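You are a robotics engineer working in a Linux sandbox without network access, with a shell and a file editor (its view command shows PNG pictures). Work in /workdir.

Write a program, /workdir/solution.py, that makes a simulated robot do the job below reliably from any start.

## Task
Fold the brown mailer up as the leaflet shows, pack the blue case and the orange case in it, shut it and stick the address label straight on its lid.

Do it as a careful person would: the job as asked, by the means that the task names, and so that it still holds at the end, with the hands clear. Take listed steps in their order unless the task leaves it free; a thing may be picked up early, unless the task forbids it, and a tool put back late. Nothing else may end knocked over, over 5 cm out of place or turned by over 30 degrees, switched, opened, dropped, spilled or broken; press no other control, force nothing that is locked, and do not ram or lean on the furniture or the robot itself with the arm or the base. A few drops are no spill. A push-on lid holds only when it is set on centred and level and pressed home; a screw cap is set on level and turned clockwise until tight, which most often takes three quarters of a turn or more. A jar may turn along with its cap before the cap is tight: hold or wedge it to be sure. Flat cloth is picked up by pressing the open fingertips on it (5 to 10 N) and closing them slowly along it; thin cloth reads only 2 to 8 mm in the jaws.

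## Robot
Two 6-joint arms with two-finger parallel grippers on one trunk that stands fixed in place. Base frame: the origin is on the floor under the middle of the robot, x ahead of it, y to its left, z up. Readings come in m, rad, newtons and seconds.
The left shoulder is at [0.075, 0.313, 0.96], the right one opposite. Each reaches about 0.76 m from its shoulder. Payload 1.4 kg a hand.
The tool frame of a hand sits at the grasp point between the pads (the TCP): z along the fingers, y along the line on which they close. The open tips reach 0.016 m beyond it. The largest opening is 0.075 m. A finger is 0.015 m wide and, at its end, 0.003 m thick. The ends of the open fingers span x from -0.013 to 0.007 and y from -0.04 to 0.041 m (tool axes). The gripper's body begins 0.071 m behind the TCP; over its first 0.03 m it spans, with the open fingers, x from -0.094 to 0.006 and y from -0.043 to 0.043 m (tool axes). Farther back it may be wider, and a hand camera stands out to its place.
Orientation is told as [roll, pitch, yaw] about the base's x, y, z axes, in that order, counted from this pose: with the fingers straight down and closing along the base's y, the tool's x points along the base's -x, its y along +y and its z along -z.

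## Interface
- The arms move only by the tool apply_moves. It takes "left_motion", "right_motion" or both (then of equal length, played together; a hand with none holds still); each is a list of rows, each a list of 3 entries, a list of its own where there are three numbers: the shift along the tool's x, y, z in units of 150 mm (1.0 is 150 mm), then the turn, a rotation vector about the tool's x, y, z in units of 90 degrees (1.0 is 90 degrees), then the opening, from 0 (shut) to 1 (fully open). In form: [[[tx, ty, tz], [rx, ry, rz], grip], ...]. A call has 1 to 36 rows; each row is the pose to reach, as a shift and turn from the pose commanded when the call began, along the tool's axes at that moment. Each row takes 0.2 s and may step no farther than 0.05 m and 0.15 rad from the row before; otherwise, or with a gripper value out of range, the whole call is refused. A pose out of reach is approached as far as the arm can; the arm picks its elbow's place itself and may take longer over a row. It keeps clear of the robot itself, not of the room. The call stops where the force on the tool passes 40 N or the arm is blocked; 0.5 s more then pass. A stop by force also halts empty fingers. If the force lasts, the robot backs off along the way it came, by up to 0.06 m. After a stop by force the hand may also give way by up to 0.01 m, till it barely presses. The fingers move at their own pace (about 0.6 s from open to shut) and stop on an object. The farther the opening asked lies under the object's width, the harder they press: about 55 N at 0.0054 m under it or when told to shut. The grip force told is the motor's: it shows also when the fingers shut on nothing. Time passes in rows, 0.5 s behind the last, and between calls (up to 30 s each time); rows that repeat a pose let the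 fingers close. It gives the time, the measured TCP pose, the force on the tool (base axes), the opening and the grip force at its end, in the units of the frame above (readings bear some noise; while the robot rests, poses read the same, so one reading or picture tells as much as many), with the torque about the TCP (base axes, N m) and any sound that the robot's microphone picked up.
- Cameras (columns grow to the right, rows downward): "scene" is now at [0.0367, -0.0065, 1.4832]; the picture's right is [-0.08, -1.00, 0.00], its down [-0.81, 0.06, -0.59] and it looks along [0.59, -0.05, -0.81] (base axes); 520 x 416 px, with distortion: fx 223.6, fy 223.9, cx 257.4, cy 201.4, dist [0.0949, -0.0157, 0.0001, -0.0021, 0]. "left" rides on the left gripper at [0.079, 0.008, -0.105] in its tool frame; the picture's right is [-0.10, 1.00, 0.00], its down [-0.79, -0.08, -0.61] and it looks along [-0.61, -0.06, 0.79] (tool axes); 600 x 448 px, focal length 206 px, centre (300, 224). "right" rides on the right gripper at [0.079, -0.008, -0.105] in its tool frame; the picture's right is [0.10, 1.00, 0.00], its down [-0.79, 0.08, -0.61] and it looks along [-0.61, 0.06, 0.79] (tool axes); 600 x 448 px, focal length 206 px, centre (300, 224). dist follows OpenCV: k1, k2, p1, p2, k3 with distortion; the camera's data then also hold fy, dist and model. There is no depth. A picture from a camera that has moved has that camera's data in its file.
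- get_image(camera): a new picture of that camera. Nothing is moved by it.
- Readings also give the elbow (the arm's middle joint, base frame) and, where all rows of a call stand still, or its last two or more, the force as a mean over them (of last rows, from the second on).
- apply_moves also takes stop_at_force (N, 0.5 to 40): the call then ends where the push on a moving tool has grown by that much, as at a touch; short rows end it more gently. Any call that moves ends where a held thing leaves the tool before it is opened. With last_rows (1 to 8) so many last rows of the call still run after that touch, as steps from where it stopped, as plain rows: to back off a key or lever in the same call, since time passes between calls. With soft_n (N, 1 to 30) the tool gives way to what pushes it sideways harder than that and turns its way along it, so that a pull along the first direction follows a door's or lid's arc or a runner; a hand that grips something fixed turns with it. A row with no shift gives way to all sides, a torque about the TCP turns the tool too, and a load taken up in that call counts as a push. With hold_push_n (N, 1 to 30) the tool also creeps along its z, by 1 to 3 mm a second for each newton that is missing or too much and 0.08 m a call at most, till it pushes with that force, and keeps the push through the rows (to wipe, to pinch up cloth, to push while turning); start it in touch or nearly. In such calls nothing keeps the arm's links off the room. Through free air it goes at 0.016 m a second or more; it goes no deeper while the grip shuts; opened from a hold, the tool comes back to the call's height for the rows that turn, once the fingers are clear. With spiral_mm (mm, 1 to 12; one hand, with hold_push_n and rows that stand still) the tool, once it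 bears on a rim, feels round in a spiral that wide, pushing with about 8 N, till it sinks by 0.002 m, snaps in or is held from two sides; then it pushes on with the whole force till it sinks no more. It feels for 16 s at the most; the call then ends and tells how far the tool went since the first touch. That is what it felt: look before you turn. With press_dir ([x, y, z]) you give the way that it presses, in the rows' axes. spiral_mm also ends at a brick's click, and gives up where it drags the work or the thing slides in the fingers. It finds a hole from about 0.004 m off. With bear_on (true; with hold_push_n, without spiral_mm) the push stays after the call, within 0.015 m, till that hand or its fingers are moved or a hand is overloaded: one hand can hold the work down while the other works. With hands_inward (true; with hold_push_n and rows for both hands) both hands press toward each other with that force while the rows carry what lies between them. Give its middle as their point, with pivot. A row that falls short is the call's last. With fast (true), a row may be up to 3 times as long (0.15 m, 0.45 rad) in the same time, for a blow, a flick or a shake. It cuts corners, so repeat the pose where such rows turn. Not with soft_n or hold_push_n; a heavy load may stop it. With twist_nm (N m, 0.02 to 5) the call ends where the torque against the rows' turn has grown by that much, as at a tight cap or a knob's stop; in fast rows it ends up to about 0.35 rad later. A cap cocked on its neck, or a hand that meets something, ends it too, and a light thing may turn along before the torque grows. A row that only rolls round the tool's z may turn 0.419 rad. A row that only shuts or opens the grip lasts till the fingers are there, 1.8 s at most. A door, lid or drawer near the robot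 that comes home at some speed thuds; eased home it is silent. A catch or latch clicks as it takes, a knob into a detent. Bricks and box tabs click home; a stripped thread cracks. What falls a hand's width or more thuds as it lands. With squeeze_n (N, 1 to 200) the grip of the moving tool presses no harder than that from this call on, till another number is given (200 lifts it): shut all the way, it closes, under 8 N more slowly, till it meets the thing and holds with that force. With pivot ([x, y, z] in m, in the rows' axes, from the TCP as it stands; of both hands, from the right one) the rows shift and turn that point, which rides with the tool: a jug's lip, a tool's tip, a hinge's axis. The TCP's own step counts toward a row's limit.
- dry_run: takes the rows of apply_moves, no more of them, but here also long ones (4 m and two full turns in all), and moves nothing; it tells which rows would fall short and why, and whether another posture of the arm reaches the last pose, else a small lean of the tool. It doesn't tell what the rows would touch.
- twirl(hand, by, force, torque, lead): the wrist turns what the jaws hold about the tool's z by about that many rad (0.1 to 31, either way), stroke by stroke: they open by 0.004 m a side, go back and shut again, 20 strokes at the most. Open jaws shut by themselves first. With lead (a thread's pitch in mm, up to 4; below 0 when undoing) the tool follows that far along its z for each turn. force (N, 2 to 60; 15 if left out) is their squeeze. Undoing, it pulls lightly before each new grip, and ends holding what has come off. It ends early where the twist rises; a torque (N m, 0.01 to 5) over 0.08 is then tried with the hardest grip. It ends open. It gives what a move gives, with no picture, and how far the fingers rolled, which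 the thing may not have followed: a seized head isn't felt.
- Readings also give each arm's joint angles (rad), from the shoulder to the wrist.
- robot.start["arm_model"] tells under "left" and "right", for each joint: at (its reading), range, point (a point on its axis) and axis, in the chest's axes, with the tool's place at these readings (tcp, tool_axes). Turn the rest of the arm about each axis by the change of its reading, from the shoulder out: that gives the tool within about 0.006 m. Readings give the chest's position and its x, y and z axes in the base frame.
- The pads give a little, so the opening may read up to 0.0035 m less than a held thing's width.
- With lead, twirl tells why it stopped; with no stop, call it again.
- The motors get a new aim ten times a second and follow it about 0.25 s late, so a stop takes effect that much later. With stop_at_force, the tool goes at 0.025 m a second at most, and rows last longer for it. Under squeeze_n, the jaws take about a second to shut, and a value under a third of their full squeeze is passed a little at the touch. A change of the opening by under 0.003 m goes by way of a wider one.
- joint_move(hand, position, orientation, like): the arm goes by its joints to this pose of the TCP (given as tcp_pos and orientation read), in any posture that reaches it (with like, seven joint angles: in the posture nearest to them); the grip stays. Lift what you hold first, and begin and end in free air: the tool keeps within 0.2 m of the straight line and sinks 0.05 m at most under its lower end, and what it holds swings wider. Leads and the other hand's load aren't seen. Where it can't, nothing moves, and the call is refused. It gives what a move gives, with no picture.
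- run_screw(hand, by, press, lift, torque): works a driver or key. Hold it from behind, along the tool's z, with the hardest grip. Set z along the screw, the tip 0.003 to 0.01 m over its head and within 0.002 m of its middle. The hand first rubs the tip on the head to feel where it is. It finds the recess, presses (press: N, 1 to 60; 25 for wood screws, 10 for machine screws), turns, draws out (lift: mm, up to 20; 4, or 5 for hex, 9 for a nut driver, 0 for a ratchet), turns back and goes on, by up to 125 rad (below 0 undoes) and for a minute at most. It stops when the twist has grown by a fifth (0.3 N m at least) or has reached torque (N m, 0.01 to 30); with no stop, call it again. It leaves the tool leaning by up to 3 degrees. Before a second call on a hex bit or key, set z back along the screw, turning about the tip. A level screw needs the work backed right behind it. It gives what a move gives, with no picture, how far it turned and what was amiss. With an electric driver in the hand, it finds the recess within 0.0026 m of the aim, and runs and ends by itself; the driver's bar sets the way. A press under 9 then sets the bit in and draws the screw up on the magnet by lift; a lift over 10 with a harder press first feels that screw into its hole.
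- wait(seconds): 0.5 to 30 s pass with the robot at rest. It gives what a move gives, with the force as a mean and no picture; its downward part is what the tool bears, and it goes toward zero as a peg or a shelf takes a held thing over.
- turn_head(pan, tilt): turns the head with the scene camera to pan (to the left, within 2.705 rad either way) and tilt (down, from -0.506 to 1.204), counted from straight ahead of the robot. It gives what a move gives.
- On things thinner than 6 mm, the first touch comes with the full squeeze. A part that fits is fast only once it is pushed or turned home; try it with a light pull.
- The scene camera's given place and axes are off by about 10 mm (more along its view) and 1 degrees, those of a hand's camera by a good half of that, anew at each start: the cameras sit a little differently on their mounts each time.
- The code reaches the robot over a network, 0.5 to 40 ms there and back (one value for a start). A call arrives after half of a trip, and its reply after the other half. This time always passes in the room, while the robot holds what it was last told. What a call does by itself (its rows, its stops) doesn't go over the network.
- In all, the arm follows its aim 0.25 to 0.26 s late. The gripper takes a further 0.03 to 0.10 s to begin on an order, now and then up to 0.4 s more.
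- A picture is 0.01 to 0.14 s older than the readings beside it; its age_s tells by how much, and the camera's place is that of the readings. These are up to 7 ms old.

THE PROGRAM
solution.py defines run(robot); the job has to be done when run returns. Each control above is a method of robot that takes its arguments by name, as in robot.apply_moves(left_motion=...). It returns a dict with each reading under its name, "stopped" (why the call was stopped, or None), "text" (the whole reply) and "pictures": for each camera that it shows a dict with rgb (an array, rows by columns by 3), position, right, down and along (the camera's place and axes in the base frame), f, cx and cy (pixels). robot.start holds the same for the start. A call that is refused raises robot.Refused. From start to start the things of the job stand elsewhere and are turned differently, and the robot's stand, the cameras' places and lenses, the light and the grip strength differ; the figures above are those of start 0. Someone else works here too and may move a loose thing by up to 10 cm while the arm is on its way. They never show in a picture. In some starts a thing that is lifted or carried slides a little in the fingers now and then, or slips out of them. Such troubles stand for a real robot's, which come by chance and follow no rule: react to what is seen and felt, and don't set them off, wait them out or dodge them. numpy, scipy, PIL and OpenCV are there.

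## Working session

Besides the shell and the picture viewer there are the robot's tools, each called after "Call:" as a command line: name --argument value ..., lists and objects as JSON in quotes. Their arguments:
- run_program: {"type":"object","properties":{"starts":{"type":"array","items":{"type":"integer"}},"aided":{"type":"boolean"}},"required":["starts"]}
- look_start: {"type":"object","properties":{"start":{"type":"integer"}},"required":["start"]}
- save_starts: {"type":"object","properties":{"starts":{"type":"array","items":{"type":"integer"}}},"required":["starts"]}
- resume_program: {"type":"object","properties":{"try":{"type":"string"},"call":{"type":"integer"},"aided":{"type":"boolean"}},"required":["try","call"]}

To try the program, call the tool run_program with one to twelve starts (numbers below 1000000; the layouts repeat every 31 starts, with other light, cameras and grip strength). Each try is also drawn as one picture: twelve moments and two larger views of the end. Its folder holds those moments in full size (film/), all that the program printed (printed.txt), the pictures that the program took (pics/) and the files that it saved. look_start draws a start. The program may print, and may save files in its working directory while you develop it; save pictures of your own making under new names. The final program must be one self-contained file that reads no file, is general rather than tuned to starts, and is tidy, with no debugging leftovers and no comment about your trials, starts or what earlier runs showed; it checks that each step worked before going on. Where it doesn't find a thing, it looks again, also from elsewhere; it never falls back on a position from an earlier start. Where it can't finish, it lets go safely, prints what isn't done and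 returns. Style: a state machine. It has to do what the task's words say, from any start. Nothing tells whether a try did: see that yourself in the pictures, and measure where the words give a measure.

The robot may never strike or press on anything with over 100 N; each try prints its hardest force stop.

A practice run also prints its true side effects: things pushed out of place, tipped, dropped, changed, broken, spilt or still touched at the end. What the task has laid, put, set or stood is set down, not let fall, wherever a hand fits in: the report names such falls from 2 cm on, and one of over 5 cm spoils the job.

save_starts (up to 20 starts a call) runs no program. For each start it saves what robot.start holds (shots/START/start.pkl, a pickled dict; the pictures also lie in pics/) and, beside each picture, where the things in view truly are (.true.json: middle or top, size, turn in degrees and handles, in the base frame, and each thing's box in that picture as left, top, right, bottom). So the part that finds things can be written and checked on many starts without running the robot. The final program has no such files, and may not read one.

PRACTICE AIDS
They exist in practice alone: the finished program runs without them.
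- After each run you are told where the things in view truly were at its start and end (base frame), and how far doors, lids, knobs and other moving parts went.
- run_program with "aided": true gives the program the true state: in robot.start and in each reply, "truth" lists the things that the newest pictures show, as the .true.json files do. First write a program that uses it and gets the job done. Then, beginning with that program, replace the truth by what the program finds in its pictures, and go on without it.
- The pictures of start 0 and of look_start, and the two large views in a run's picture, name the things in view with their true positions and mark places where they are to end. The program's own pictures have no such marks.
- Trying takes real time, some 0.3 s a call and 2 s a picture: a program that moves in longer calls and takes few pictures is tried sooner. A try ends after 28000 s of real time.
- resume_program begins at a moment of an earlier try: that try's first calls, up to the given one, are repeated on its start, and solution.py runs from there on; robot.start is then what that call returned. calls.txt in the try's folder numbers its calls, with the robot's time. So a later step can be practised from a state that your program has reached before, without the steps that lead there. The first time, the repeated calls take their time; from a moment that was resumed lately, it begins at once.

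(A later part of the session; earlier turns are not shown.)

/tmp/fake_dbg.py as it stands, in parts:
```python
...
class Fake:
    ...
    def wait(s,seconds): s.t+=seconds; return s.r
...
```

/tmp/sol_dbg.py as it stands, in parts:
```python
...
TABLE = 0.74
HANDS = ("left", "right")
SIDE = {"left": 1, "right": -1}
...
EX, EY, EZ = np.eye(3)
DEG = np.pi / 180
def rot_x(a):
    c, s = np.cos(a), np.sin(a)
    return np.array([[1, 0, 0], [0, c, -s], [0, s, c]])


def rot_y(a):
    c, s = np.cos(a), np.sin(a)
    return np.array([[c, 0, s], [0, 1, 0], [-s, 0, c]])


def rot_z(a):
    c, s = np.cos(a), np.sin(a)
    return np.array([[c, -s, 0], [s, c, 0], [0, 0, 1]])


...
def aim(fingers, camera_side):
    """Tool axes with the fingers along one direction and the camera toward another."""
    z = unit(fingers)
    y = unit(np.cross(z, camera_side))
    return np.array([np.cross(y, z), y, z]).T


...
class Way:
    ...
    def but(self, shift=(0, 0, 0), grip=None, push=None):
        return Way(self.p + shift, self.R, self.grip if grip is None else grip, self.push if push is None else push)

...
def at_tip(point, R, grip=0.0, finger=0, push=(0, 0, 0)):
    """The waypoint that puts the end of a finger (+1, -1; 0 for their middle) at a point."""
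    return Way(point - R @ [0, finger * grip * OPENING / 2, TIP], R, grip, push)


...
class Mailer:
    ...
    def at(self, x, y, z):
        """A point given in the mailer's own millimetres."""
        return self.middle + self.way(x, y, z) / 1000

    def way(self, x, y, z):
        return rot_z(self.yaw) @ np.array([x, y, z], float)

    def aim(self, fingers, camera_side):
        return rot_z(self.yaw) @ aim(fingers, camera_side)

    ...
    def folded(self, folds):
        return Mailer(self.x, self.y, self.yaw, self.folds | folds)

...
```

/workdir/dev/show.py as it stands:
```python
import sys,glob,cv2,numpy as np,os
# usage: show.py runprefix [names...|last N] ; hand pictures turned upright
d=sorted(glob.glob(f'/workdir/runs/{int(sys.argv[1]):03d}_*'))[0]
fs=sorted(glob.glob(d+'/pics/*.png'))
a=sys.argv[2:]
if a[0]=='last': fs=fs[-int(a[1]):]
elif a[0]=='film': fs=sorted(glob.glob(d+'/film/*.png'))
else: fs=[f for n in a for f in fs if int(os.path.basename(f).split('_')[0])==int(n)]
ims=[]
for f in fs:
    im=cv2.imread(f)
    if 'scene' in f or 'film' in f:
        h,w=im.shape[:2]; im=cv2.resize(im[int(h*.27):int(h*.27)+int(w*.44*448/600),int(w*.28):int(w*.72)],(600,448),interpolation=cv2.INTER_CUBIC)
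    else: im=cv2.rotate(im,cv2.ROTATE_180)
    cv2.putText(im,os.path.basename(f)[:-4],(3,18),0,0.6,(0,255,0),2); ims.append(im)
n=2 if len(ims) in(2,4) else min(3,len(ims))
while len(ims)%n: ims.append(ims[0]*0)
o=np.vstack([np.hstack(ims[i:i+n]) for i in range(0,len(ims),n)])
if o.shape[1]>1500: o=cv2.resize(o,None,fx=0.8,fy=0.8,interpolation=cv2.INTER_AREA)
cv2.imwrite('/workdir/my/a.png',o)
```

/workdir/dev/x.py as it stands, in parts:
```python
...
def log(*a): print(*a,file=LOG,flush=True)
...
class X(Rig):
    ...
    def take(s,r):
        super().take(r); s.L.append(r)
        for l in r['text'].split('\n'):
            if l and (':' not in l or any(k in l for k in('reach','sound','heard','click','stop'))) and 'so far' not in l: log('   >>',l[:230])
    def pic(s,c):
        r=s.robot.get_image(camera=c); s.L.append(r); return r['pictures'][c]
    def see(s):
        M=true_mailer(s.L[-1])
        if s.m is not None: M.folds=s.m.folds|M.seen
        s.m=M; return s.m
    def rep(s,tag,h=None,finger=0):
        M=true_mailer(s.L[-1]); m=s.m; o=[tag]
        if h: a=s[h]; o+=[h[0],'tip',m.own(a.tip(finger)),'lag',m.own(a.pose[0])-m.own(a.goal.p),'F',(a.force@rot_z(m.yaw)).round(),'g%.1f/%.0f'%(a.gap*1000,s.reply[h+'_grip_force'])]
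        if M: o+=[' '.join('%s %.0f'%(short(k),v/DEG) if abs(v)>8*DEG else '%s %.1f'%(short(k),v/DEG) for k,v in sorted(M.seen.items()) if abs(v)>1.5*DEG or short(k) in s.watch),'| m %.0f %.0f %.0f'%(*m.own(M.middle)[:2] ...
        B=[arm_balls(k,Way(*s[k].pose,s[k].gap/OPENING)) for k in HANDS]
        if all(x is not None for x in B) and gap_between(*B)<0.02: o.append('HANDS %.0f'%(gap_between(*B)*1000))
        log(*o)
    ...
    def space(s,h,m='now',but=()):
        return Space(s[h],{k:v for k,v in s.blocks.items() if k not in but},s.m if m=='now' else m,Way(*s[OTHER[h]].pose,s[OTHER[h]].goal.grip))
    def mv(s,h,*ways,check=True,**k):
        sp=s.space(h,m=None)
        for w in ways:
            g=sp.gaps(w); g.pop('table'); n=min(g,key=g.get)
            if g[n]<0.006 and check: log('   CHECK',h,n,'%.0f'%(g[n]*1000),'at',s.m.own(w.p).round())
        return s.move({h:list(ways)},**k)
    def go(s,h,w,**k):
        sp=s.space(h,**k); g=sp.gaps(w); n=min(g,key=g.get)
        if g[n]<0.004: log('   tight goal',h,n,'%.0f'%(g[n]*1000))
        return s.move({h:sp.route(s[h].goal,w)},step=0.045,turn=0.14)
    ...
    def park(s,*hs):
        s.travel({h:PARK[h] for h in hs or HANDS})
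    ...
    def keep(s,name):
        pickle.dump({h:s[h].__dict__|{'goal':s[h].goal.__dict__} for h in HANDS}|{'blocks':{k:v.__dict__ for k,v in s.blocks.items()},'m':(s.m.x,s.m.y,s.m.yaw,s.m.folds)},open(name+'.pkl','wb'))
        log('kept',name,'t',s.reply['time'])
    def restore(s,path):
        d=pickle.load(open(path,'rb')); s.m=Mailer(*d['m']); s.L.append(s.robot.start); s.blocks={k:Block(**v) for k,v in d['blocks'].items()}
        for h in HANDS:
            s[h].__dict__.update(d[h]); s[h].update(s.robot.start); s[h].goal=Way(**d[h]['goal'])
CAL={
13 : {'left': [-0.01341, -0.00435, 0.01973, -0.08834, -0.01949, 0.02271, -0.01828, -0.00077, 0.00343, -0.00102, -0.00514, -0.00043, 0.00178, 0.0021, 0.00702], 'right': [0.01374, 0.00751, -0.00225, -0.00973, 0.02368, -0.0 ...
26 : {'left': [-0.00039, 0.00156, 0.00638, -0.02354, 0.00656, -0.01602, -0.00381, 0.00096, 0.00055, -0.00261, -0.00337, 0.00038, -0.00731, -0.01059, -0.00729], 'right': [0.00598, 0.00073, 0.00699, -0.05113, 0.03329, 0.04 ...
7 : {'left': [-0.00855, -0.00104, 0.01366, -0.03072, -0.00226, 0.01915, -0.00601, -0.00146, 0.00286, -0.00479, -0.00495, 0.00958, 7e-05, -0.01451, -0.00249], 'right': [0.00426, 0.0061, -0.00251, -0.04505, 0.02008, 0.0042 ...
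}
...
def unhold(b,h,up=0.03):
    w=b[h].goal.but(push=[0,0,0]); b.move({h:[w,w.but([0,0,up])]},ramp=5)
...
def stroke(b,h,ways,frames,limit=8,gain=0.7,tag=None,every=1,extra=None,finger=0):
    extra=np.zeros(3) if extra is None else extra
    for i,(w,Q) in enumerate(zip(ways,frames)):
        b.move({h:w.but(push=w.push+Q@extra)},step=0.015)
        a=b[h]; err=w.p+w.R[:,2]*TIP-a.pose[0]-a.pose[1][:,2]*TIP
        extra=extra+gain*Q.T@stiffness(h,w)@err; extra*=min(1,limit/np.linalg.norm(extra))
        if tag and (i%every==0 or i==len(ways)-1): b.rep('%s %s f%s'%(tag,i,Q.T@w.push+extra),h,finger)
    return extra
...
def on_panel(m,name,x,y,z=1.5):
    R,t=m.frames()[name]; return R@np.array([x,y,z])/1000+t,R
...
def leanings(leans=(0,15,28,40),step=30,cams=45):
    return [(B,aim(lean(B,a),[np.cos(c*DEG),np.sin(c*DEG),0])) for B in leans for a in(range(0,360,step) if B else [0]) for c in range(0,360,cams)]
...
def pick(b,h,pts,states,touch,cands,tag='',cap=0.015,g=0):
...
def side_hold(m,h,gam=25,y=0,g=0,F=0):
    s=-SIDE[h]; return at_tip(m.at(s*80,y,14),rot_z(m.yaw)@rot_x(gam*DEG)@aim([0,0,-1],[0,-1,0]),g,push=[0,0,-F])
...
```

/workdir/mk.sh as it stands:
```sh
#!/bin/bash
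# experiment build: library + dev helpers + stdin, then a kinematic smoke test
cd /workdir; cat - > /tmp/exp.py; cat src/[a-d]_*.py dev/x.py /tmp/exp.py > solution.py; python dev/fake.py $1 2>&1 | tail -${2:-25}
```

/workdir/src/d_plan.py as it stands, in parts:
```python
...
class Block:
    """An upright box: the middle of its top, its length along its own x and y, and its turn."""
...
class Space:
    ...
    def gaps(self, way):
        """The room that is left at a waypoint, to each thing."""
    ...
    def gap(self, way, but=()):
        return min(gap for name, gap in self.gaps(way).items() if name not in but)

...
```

```bash
cd /workdir; ./l; python dev/show.py 62 last 4
```

```text
under r tip [179.   -8.1  12.3] lag [ 0.1 -0.  -1.8] F [ 0. -0.  0.] g0.2/40 back 83 front 82 lbe 89 li 100 lo 90 lt 81 rfe 88 | m -3 -2 0 z17 t11
down r tip [171.3  -9.2  47. ] lag [-1.8 -1.2  1.9] F [ 1. -0. -0.] g0.2/40 back 83 front 82 lbe 90 li 99 lo 90 lt 81 rbe 90 rfe 88 ri 7.9 ro 18 rt 9 | m 1 -0 -1 z3 t2
side up r tip [66.6 -7.1 97.2] lag [1.6 0.8 0.8] F [ 4. -2.  0.] g0.2/40 back 83 front 82 lbe 89 li 100 lo 90 lt 81 rbe 92 rfe 92 ri 12 ro 91 rt 15 | m 1 -0 -1 z2 t1
side 60 r tip [43.2 -8.  79.9] lag [-5.2  0.2  0.1] F [ 2. -1.  2.] g44.9/0 back 83 front 82 lbe 89 li 100 lo 90 lt 81 rbe 99 rfe 98 ri 14 ro 91 rt 54 | m 1 -0 -1 z1 t1
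side 80 r tip [36.8 -7.3 64.1] lag [-6.2  0.8 -4.3] F [0. 1. 2.] g59.8/0 back 83 front 82 lbe 89 li 100 lo 90 lt 81 rbe 94 rfe 94 ri 12 ro 91 rt 78 | m 1 -0 -1 
side 95 r tip [36.9 -8.8 54.4] lag [-5.3 -0.6 -4.2] F [1. 1. 3.] g58.6/0 back 83 front 82 lbe 89 li 100 lo 90 lt 81 rbe 92 rfe 92 ri 17 ro 90 rt 86 | m 1 -0 -1 
side 112 r tip [38.2 -9.7 44.2] lag [-6.  -1.6 -3.9] F [1. 1. 3.] g52.3/0 back 83 front 82 lbe 89 li 100 lo 90 lt 80 rbe 91 rfe 92 ri 30 ro 90 rt 86 | m 1 -0 -1 
side 128 r tip [ 44.4 -11.3  32.9] lag [-3.  -3.2 -5.3] F [ 1. -0.  2.] g39.7/1 back 83 front 82 lbe 89 li 100 lo 90 lt 80 rbe 90 rfe 92 ri 48 ro 90 rt 86 | m 1 -0 -1 
side 150 r tip [56.2 -8.5 25.2] lag [ 0.  -0.6  0.8] F [-1.  0.  2.] g30.1/1 back 83 front 82 lbe 89 li 100 lo 90 lt 80 rbe 91 rfe 92 ri 65 ro 90 rt 86 | m 0 0 -1 
side 162 r tip [61.7 -6.4 17.4] lag [0.3 1.4 1.7] F [-1.  0.  2.] g25.6/0 back 83 front 82 lbe 89 li 100 lo 90 lt 81 rbe 89 rfe 90 ri 76 ro 89 rt 86 | m 0 0 -1 
shut r tip [76.  -6.2 17.9] lag [0.4 1.6 4.3] F [-1. -0. -0.] g8.9/32 back 83 front 82 lbe 89 li 100 lo 90 lt 81 rbe 89 rfe 89 ri 108 ro 90 rt 72 | m 0 0 -1 
dragged r tip [77.9 -8.9 13.8] lag [ 2.1 -0.8  0.5] F [ 1. -0. 16.] g8.9/31 back 83 front 82 lbe 89 li 100 lo 90 lt 81 rbe 90 rfe 90 ri 108 ro 90 rt 72 | m 0 0 -1 
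done r tip [82.3 -8.9 13.9] lag [ 2.1 -0.8  0.5] F [ 1. -0. 16.] g8.9/31 back 83 front 82 lbe 89 li 100 lo 90 lt 81 rbe 90 rfe 90 ri 108 ro 90 rt 72 | m 0 0 -1 
kept box t 347.0
off r tip [ 81.  -45.2  82.7] lag [ 0.8  0.3 -1.4] F [-1.  1.  0.] g29.8/0 back 83 front 82 lbe 89 lfe 89 li 100 lo 90 lt 81 rfe 89 ri 107 ro 90 rt 72 | m 0 0 0 
free lbe 89 lfe 89 li 99 lo 90 lt 80 | m 0 1 0 
kept free t 361.2
197 361.2 s get_image
```

View /workdir/my/a.png

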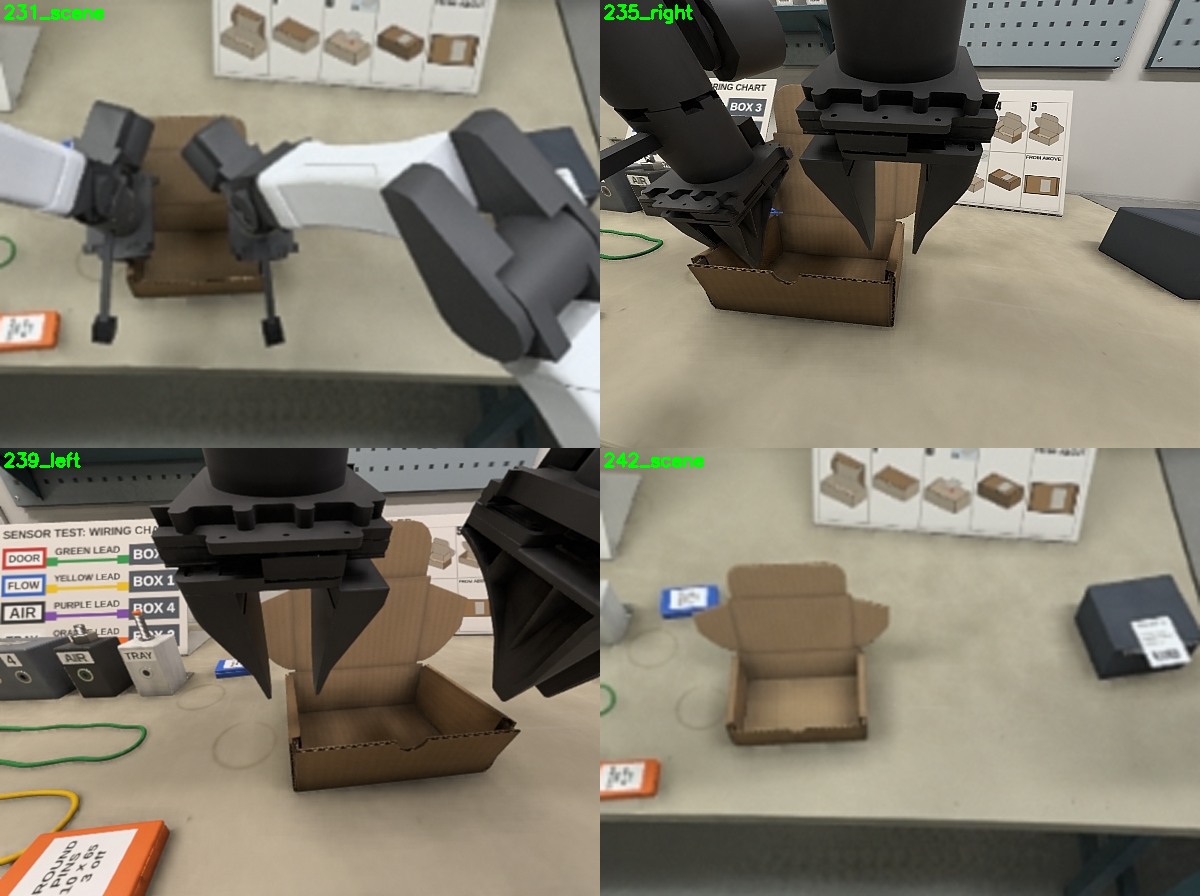

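```bash
cd /workdir; cat >> dev/x.py <<'E'
def boxed(m,**k):
    f={'front':82,'back':83}
    for h in HANDS: f|={h+' outer':90,h+' top':82,h+' inner':98,h+' front ear':89,h+' back ear':89}
    return m.folded({n:a*DEG for n,a in (f|{n.replace('_',' '):a for n,a in k.items()}).items()})
def ridge(b,h,y=-5,F=15,states=None):
    m=b.m; s=-SIDE[h]; p=m.at(s*80.5,y,59); st=states or [m]
    R=pick(b,h,[p]*len(st),st,[h+n for n in(' top',' outer',' inner',' front ear',' back ear')],[(B*2e-5,R) for B,R in leanings((0,20,30,40),20,20)],tag='ridge')
    w=at_tip(p,R,0); b.go(h,w.but([0,0,.03])); b.mv(h,w.but([0,0,.006]),w.but(push=[0,0,-2]),w.but(push=[0,0,-F]),step=0.008,ramp=3,rest=1); b.rep('ridge',h)
def take_side(b,h):
    m=b.m; w=side_hold(m,h,g=.45); b.go(h,w.but(-w.R[:,2]*.075)); b.mv(h,w,step=0.02); b.mv(h,w.but(grip=0),rest=1,squeeze_n=50); b.mv(h,w.but(grip=0,push=[0,0,-12]),ramp=5); b.rep('holds',h)
def drop_side(b,h):
    w=b[h].goal.but(push=[0,0,0]); b.mv(h,w,ramp=5); b.mv(h,w.but(grip=.45),rest=1,squeeze_n=200); b.mv(h,w.but(-w.R[:,2]*.08,grip=.45))
def pack(b,name,x):
    h='left'; c=b.blocks[name]; m=b.m; sp=b.space(h,but=[name]); best=None; T=rot_x(25*DEG)@aim([0,0,-1],[0,-1,0])
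    A=max((at_tip(np.array([*c.top[:2],TABLE+0.008]),rot_z(c.yaw+k*np.pi)@T,.9) for k in(0,1)),key=lambda w:min(sp.gap(w.but([0,0,z]),['table']) for z in(0,0.05))); log('case gap',sp.gaps(A))
    b.go(h,A.but([0,0,.05])); b.mv(h,A,step=0.015,check=False); b.mv(h,A.but(grip=0),rest=2,squeeze_n=25,check=False); b.rep('case',h); del b.blocks[name]
    Z=at_tip(m.at(x,3,11),rot_z(m.yaw)@T,0); b.mv(h,A.but([0,0,.09],0)); b.go(h,Z.but(m.way(0,-.006,.075))); b.mv(h,Z.but([0,0,.01]),Z.but(push=[0,0,-1.5]),step=0.012,rest=1); b.rep('in',h); b.pic(h)
    b.mv(h,Z.but(grip=.69),rest=1,squeeze_n=200); b.mv(h,Z.but(m.way(0,-.01,.08),grip=.69),step=0.02); b.pic('scene'); b.rep('out',h); b.see()
def wing_tip(m,h,phi,r=32,off=4.5):
    s=-SIDE[h]; n=h+' wing'; M=m.folded({n:phi*DEG}); p,Q=on_panel(M,n,s*(72+r),160,-off); return p,Q,M,n
def fold_wing(b,h,top=160,T=1.8):
    m=b.m; A=(-25,0,35,70,105,135,top); E=[wing_tip(m,h,a) for a in A]; n=E[0][3]
    R=pick(b,h,[e[0] for e in E],[m]+[e[2] for e in E[1:]],(n,),[(B*2e-5,R) for B,R in leanings((30,45,60,75),20,20)],tag=n)
    W=lambda a,T:at_tip(wing_tip(m,h,a)[0],R,0,push=wing_tip(m,h,a)[1][:,2]*T)
    b.go(h,W(-35,0)); b.mv(h,W(-5,0),W(12,T),W(30,T),step=0.012); b.rep('wing 30',h)
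    A=(60,90,120,140,top,top); stroke(b,h,[W(a,T) for a in A],[wing_tip(m,h,a)[1] for a in A],limit=2,tag='wing')
    b.take(b.robot.wait(seconds=3)); b.pic('scene'); b.rep('held',h)
    b.mv(h,W(130,T*.4),W(100,0),W(70,0),W(70,0).but(-R[:,2]*.03),step=0.015); b.pic('scene'); b.rep('released',h); b.m=m.folded({n:85*DEG})
def flap_pose(m,phi,beta,r,g,gam=30,x=-25,T=0,back=0,z=1.5):
    p,Q=on_panel(m.folded({'flap':phi*DEG}),'flap',x,200.2+r,z); R=rot_z(m.yaw)@rot_x(beta*DEG)@rot_y(-gam*DEG)@aim([0,0,-1],[-1,0,0])
    f=np.sign(R[:,1]@rot_z(m.yaw)@rot_x(beta*DEG)@EY); w=at_tip(p,R,g,f if z<=0 else 0,push=Q[:,2]*T+m.way(0,back,0)); w.f=f; return w
def fold_flap(b,h='left'):
    m=b.m; W=lambda *a,**k:flap_pose(m,*a,**k); f=W(0,0,0,0).f; w=W(20,28,16,.9)
    b.go(h,w.but(-w.R[:,2]*.06)); b.mv(h,w,step=0.015); b.pic('scene'); b.rep('astride',h); b.mv(h,W(35,28,14,0,back=1),rest=2); b.rep('pinched',h)
    for phi in (60,85): b.mv(h,W(phi,phi-7,14,0,back=2),step=0.012); b.rep('flap %d'%phi,h)
    b.mv(h,W(85,76,18,.25,z=0,T=2,back=1.5),W(90,66,34,.55,z=-1,T=3,back=1),step=0.01); b.rep('pusher',h,f); b.pic('scene')
    for phi in (110,130,150,162): b.mv(h,W(phi,58,37,.55,z=-1,T=3.5),step=0.012); b.rep('flap %d'%phi,h,f)
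    b.take(b.robot.wait(seconds=3)); b.pic('scene'); b.rep('held',h,f)
    b.mv(h,W(120,58,37,.55,z=-1,T=1),W(90,58,40,.55,z=-3),W(80,58,75,.55,z=-3),step=0.015); b.pic('scene'); b.rep('released',h,f); b.m=m.folded({'flap':90*DEG})
def lid_tip(m,a,r=78,x=10,off=4): M=m.folded({'lid':a*DEG}); return *on_panel(M,'lid',x,104.7+r,-off),M
def shut_lid(b,h='left'):
    m=b.m; A=(-12,0,30,60,97); E=[lid_tip(m,a) for a in A]
    R=pick(b,h,[e[0] for e in E],[m]+[e[2] for e in E[1:]],('lid','flap'),[(B*2e-5,R) for B,R in leanings((0,15,30,45,60),20,20)],tag='lid')
    W=lambda a,T,D=0:at_tip(lid_tip(m,a)[0],R,0,push=lid_tip(m,a)[1][:,2]*T-D*EZ)
    b.go(h,W(-15,0)); b.mv(h,W(0,.5),W(15,2),step=0.012)
    for a in (30,45,60,70,80,90,97): b.mv(h,W(a,2.5),step=0.012); b.rep('lid %d'%a,h); (a in(45,70,97)) and b.pic('scene')
    b.mv(h,W(97,8),rest=3); b.rep('pressed',h); b.keep('pressed'); b.mv(h,W(97,0),W(97,0).but([0,0,.07]),step=0.012); b.pic('scene'); b.rep('free',h)
E
./mk.sh v <<'E' | grep -E "pick|CHECK|tight|Err|line|case gap|time"
def run(robot):
    b=X(robot,CAL[13]); b.restore('/workdir/runs/062_start13/free.pkl'); b.watch=('front','back'); b.m=boxed(b.m)
    b.blocks['orange case']=Block([.334,.324,.757],[.044,.078],5*DEG); b.blocks['blue case']=Block([.61,.298,.757],[.044,.078],9*DEG)
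    ridge(b,'right'); unhold(b,'right'); b.park('right'); b.pic('scene'); b.rep('ridged')
    pack(b,'orange case',30); pack(b,'blue case',-30); b.m=boxed(b.m); b.keep('packed')
    take_side(b,'left'); fold_wing(b,'right'); take_side(b,'right'); drop_side(b,'left'); fold_wing(b,'left'); b.keep('wings'); fold_flap(b); b.keep('flap')
    b.park('left'); drop_side(b,'right'); ridge(b,'right',states=[b.m.folded({'lid':a*DEG}) for a in(0,30,60,97)]); shut_lid(b)
E
```

```text
picked ridge right gap 14 (0, 'right inner') own lean 0 az 0 cam 25
   tight goal right joints -83
fake time 0
  File "/workdir/dev/fake.py", line 28, in <module>
  File "/workdir/solution.py", line 840, in run
  File "/workdir/solution.py", line 797, in ridge
  File "/workdir/solution.py", line 515, in go
  File "/workdir/solution.py", line 417, in route
```

```bash
cd /workdir && ls && wc -l src/*.py dev/*.py && cat mk.sh && cat src/a_geom.py src/b_rig.py
```

```text
__pycache__
dev
l
mk.sh
my
pics
runs
shots
solution.py
src
start0
   95 src/a_geom.py
  138 src/b_rig.py
  121 src/c_model.py
  108 src/d_plan.py
   81 dev/base0.py
   28 dev/cal.py
   13 dev/cal2.py
   32 dev/fake.py
   25 dev/kin0.py
   11 dev/lay.py
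   10 dev/opt.py
   20 dev/show.py
   16 dev/stiff.py
   21 dev/t1.py
   64 dev/t2.py
   34 dev/t3.py
   34 dev/t4.py
   14 dev/t5.py
   37 dev/t6.py
   13 dev/t7.py
   18 dev/t8.py
   13 dev/t9.py
   43 dev/view.py
  374 dev/x.py
 1363 total
#!/bin/bash
# experiment build: library + dev helpers + stdin, then a kinematic smoke test
cd /workdir; cat - > /tmp/exp.py; cat src/[a-d]_*.py dev/x.py /tmp/exp.py > solution.py; python dev/fake.py $1 2>&1 | tail -${2:-25}
import cv2
import numpy as np
from scipy.ndimage import gaussian_filter1d
from scipy.optimize import least_squares
from scipy.sparse.csgraph import dijkstra
from scipy.spatial.transform import Rotation

# ---------------------------------------------------------------- geometry

TABLE = 0.74
HANDS = ("left", "right")
SIDE = {"left": 1, "right": -1}
OTHER = {"left": "right", "right": "left"}
DOWN = np.diag([-1.0, 1.0, -1.0])
EX, EY, EZ = np.eye(3)
DEG = np.pi / 180


def rot_x(a):
    c, s = np.cos(a), np.sin(a)
    return np.array([[1, 0, 0], [0, c, -s], [0, s, c]])


def rot_y(a):
    c, s = np.cos(a), np.sin(a)
    return np.array([[c, 0, s], [0, 1, 0], [-s, 0, c]])


def rot_z(a):
    c, s = np.cos(a), np.sin(a)
    return np.array([[c, -s, 0], [s, c, 0], [0, 0, 1]])


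def rot(vector):
    return cv2.Rodrigues(np.asarray(vector, float))[0]


def rotvec(R):
    return Rotation.from_matrix(R).as_rotvec()


def unit(v):
    v = np.asarray(v, float)
    return v / np.linalg.norm(v)


def wrap(a, period=2 * np.pi):
    return (a + period / 2) % period - period / 2


def aim(fingers, camera_side):
    """Tool axes with the fingers along one direction and the camera toward another."""
    z = unit(fingers)
    y = unit(np.cross(z, camera_side))
    return np.array([np.cross(y, z), y, z]).T


# ---------------------------------------------------------------- arm kinematics

Q_LOW = np.array([-2.583, -1.536, 0.45, -1.536, 0.035, -2.059])
Q_HIGH = np.array([3.019, 2.059, 3.054, 1.536, 3.107, 2.059])
UPPER, FORE, FORE_BEND = 0.264, np.hypot(0.245, 0.06), np.arctan2(0.06, 0.245)
WRIST = np.array([0.044, 0, 0.1663])


def shoulder(hand):
    return np.array([0.06, 0.3 * SIDE[hand], 0.96])


def joints_for(hand, p, R):
    """Joint angles that give a tool pose, or come nearest to it."""
    s = SIDE[hand]
    w = p - R @ WRIST - shoulder(hand)
    pan = np.arctan2(w[1], w[0])
    M = rot_z(-pan) @ R @ DOWN
    pitch, lean, roll = np.arctan2(M[0, 2], M[2, 2]), -np.arcsin(M[1, 2]), np.arctan2(M[1, 0], M[1, 1])
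    r, z = np.hypot(w[0], w[1]) - 0.02 + 0.074 * np.sin(pitch), w[2] + 0.074 * np.cos(pitch)
    bend = np.arccos(np.clip((r * r + z * z - UPPER ** 2 - FORE ** 2) / (2 * UPPER * FORE), -1, 1))
    q2 = np.arctan2(r, z) - np.arctan2(FORE * np.sin(bend), UPPER + FORE * np.cos(bend))
    q3 = bend + FORE_BEND
    return np.array([-s * pan, q2, q3, pitch - q2 - q3 + np.pi, np.pi / 2 + s * lean, s * roll])


def chain(hand, q):
    """Tool position and axes at some joint angles, with a point on each joint's axis and its direction."""
    s = SIDE[hand]
    R = rot_z(-s * q[0])
    points, axes = [shoulder(hand), shoulder(hand) + R @ [0.02, 0, 0]], [-s * EZ] + [R[:, 1]] * 3
    for angle, link in ((q[1], [0, 0, UPPER]), (q[2] - np.pi / 2, [0.245, 0, 0.06]), (q[3] - np.pi / 2, [0, 0, -0.074])):
        R = R @ rot_y(angle)
        points.append(points[-1] + R @ link)
    axes.append(s * R[:, 0])
    R = R @ rot_x(s * (q[4] - np.pi / 2)) @ rot_z(s * q[5])
    axes.append(s * R[:, 2])
    return points[-1] + R @ DOWN @ WRIST, R @ DOWN, np.array(points + points[-1:]), np.array(axes)


# ---------------------------------------------------------------- moving the arms

OPENING = 0.075
TIP = 0.016
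STIFFNESS = np.array([80.0, 80.0, 80.0, 11.0, 10.0, 10.0])
FRICTION_LAG = np.array([3.0, 7.5, 6.0, 4.5, 4.5, 4.5]) * 1e-3


class Trouble(Exception):
    """A step could not be done."""


class Way:
    """A waypoint: true tool position and axes, the opening, and the force that the fingertips are to exert."""

    def __init__(self, p, R, grip, push=(0, 0, 0)):
        self.p, self.R, self.grip, self.push = np.array(p, float), R, grip, np.array(push, float)

    def but(self, shift=(0, 0, 0), grip=None, push=None):
        return Way(self.p + shift, self.R, self.grip if grip is None else grip, self.push if push is None else push)

    def toward(self, other, t):
        return Way(self.p + (other.p - self.p) * t, self.R @ rot(rotvec(self.R.T @ other.R) * t),
                   self.grip + (other.grip - self.grip) * t, self.push + (other.push - self.push) * t)


def at_tip(point, R, grip=0.0, finger=0, push=(0, 0, 0)):
    """The waypoint that puts the end of a finger (+1, -1; 0 for their middle) at a point."""
    return Way(point - R @ [0, finger * grip * OPENING / 2, TIP], R, grip, push)


class Arm:
    """One arm: what it was last told, and how its readings map to where it truly is."""

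    def __init__(self, hand, reply):
        self.hand = hand
        self.offsets, self.shift = np.zeros(6), np.zeros(3)
        self.mount_p, self.mount_R = np.zeros(3), np.eye(3)
        self.trend = np.zeros(6)
        self.update(reply)
        self.resync(self.gap / OPENING)

    def update(self, reply):
        h = self.hand
        self.read = (np.array(reply[h + "_tcp_pos"], float),
                     Rotation.from_euler("xyz", reply[h + "_orientation"]).as_matrix() @ DOWN)
        self.force = np.array(reply[h + "_wrist_force"], float)
        self.gap = float(reply[h + "_finger_gap"])

    def resync(self, grip):
        self.told = self.read
        self.goal = Way(*self.pose, min(grip, 1.0))
        self.last_q = joints_for(self.hand, *self.read)

    @property
    def pose(self):
        p, R = chain(self.hand, joints_for(self.hand, *self.read) + self.offsets)[:2]
        return p + self.shift, R

    def tip(self, finger=0):
        p, R = self.pose
        return p + R @ [0, finger * self.gap / 2, TIP]

    def joint_margin(self, way):
        q = joints_for(self.hand, way.p - self.shift, way.R) - self.offsets
        return min((q - Q_LOW).min(), (Q_HIGH - q).min())

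    def order(self, way):
        """The pose to command for a waypoint, allowing for the joints' offsets, softness and friction."""
        q = joints_for(self.hand, way.p - self.shift, way.R)
        p, R, points, axes = chain(self.hand, q)
        torque = np.sum(axes * np.cross(p + R[:, 2] * TIP - points, way.push), 1)
        q = q - self.offsets + torque / STIFFNESS
        self.trend = np.clip(self.trend + (q - self.last_q) / FRICTION_LAG, -1, 1)
        self.last_q = q
        return chain(self.hand, q + self.trend * FRICTION_LAG)[:2]


class Rig:
    """Both arms and the cameras."""

    def __init__(self, robot):
        self.robot = robot
        self.reply = robot.start
        self.arms = {h: Arm(h, robot.start) for h in HANDS}

    def __getitem__(self, hand):
        return self.arms[hand]

    def take(self, reply):
        self.reply = reply
        for arm in self.arms.values():
            arm.update(reply)

    def move(self, paths, step=0.035, turn=0.11, ramp=2.0, rest=0, **options):
        """Lead one or both hands through waypoints, in step with each other. Tells whether they got there."""
        paths = {h: path if isinstance(path, list) else [path] for h, path in paths.items()}
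        last = {h: self[h].goal for h in paths}
        ways = []
        for i in range(max(map(len, paths.values()))):
            goal = {h: path[min(i, len(path) - 1)] for h, path in paths.items()}
            n = max(max(np.linalg.norm(goal[h].p - last[h].p) / step, np.linalg.norm(rotvec(last[h].R.T @ goal[h].R)) / turn,
                        np.linalg.norm(goal[h].push - last[h].push) / ramp) for h in paths)
            n = max(1, int(np.ceil(n - 1e-6)))
            ways += [{h: last[h].toward(goal[h], k / n) for h in paths} for k in range(1, n + 1)]
            last = goal
        rows, before = [], {h: Way(*self[h].told, self[h].goal.grip) for h in paths}
        for way in ways + ways[-1:] * rest:
            row = {h: Way(*self[h].order(way[h]), way[h].grip) for h in paths}
            n = max(max(np.linalg.norm(row[h].p - before[h].p) / 0.049,
                        np.linalg.norm(rotvec(before[h].R.T @ row[h].R)) / 0.148) for h in paths)
            n = max(1, int(np.ceil(n)))
            rows += [{h: before[h].toward(row[h], k / n) for h in paths} for k in range(1, n + 1)]
            before = row
        for first in range(0, len(rows), 36):
            if not self._play(rows[first:first + 36], options):
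                return False
        for h in paths:
            self[h].goal = last[h]
        return True

    def _play(self, rows, options):
        motion = {}
        for h in rows[0]:
            p, R = self[h].told
            motion[h + "_motion"] = [[(R.T @ (row[h].p - p) / 0.15).tolist(), (rotvec(R.T @ row[h].R) / (np.pi / 2)).tolist(),
                                      float(np.clip(row[h].grip, 0, 1))] for row in rows]
        self.take(self.robot.apply_moves(**motion, **options))
        text = self.reply["text"]
        done = self.reply["stopped"] is None and "out of reach" not in text and "robot's body" not in text
        for h, row in rows[-1].items():
            if done:
                self[h].told = row.p, row.R
            else:
                self[h].resync(row.grip)
        return done
```

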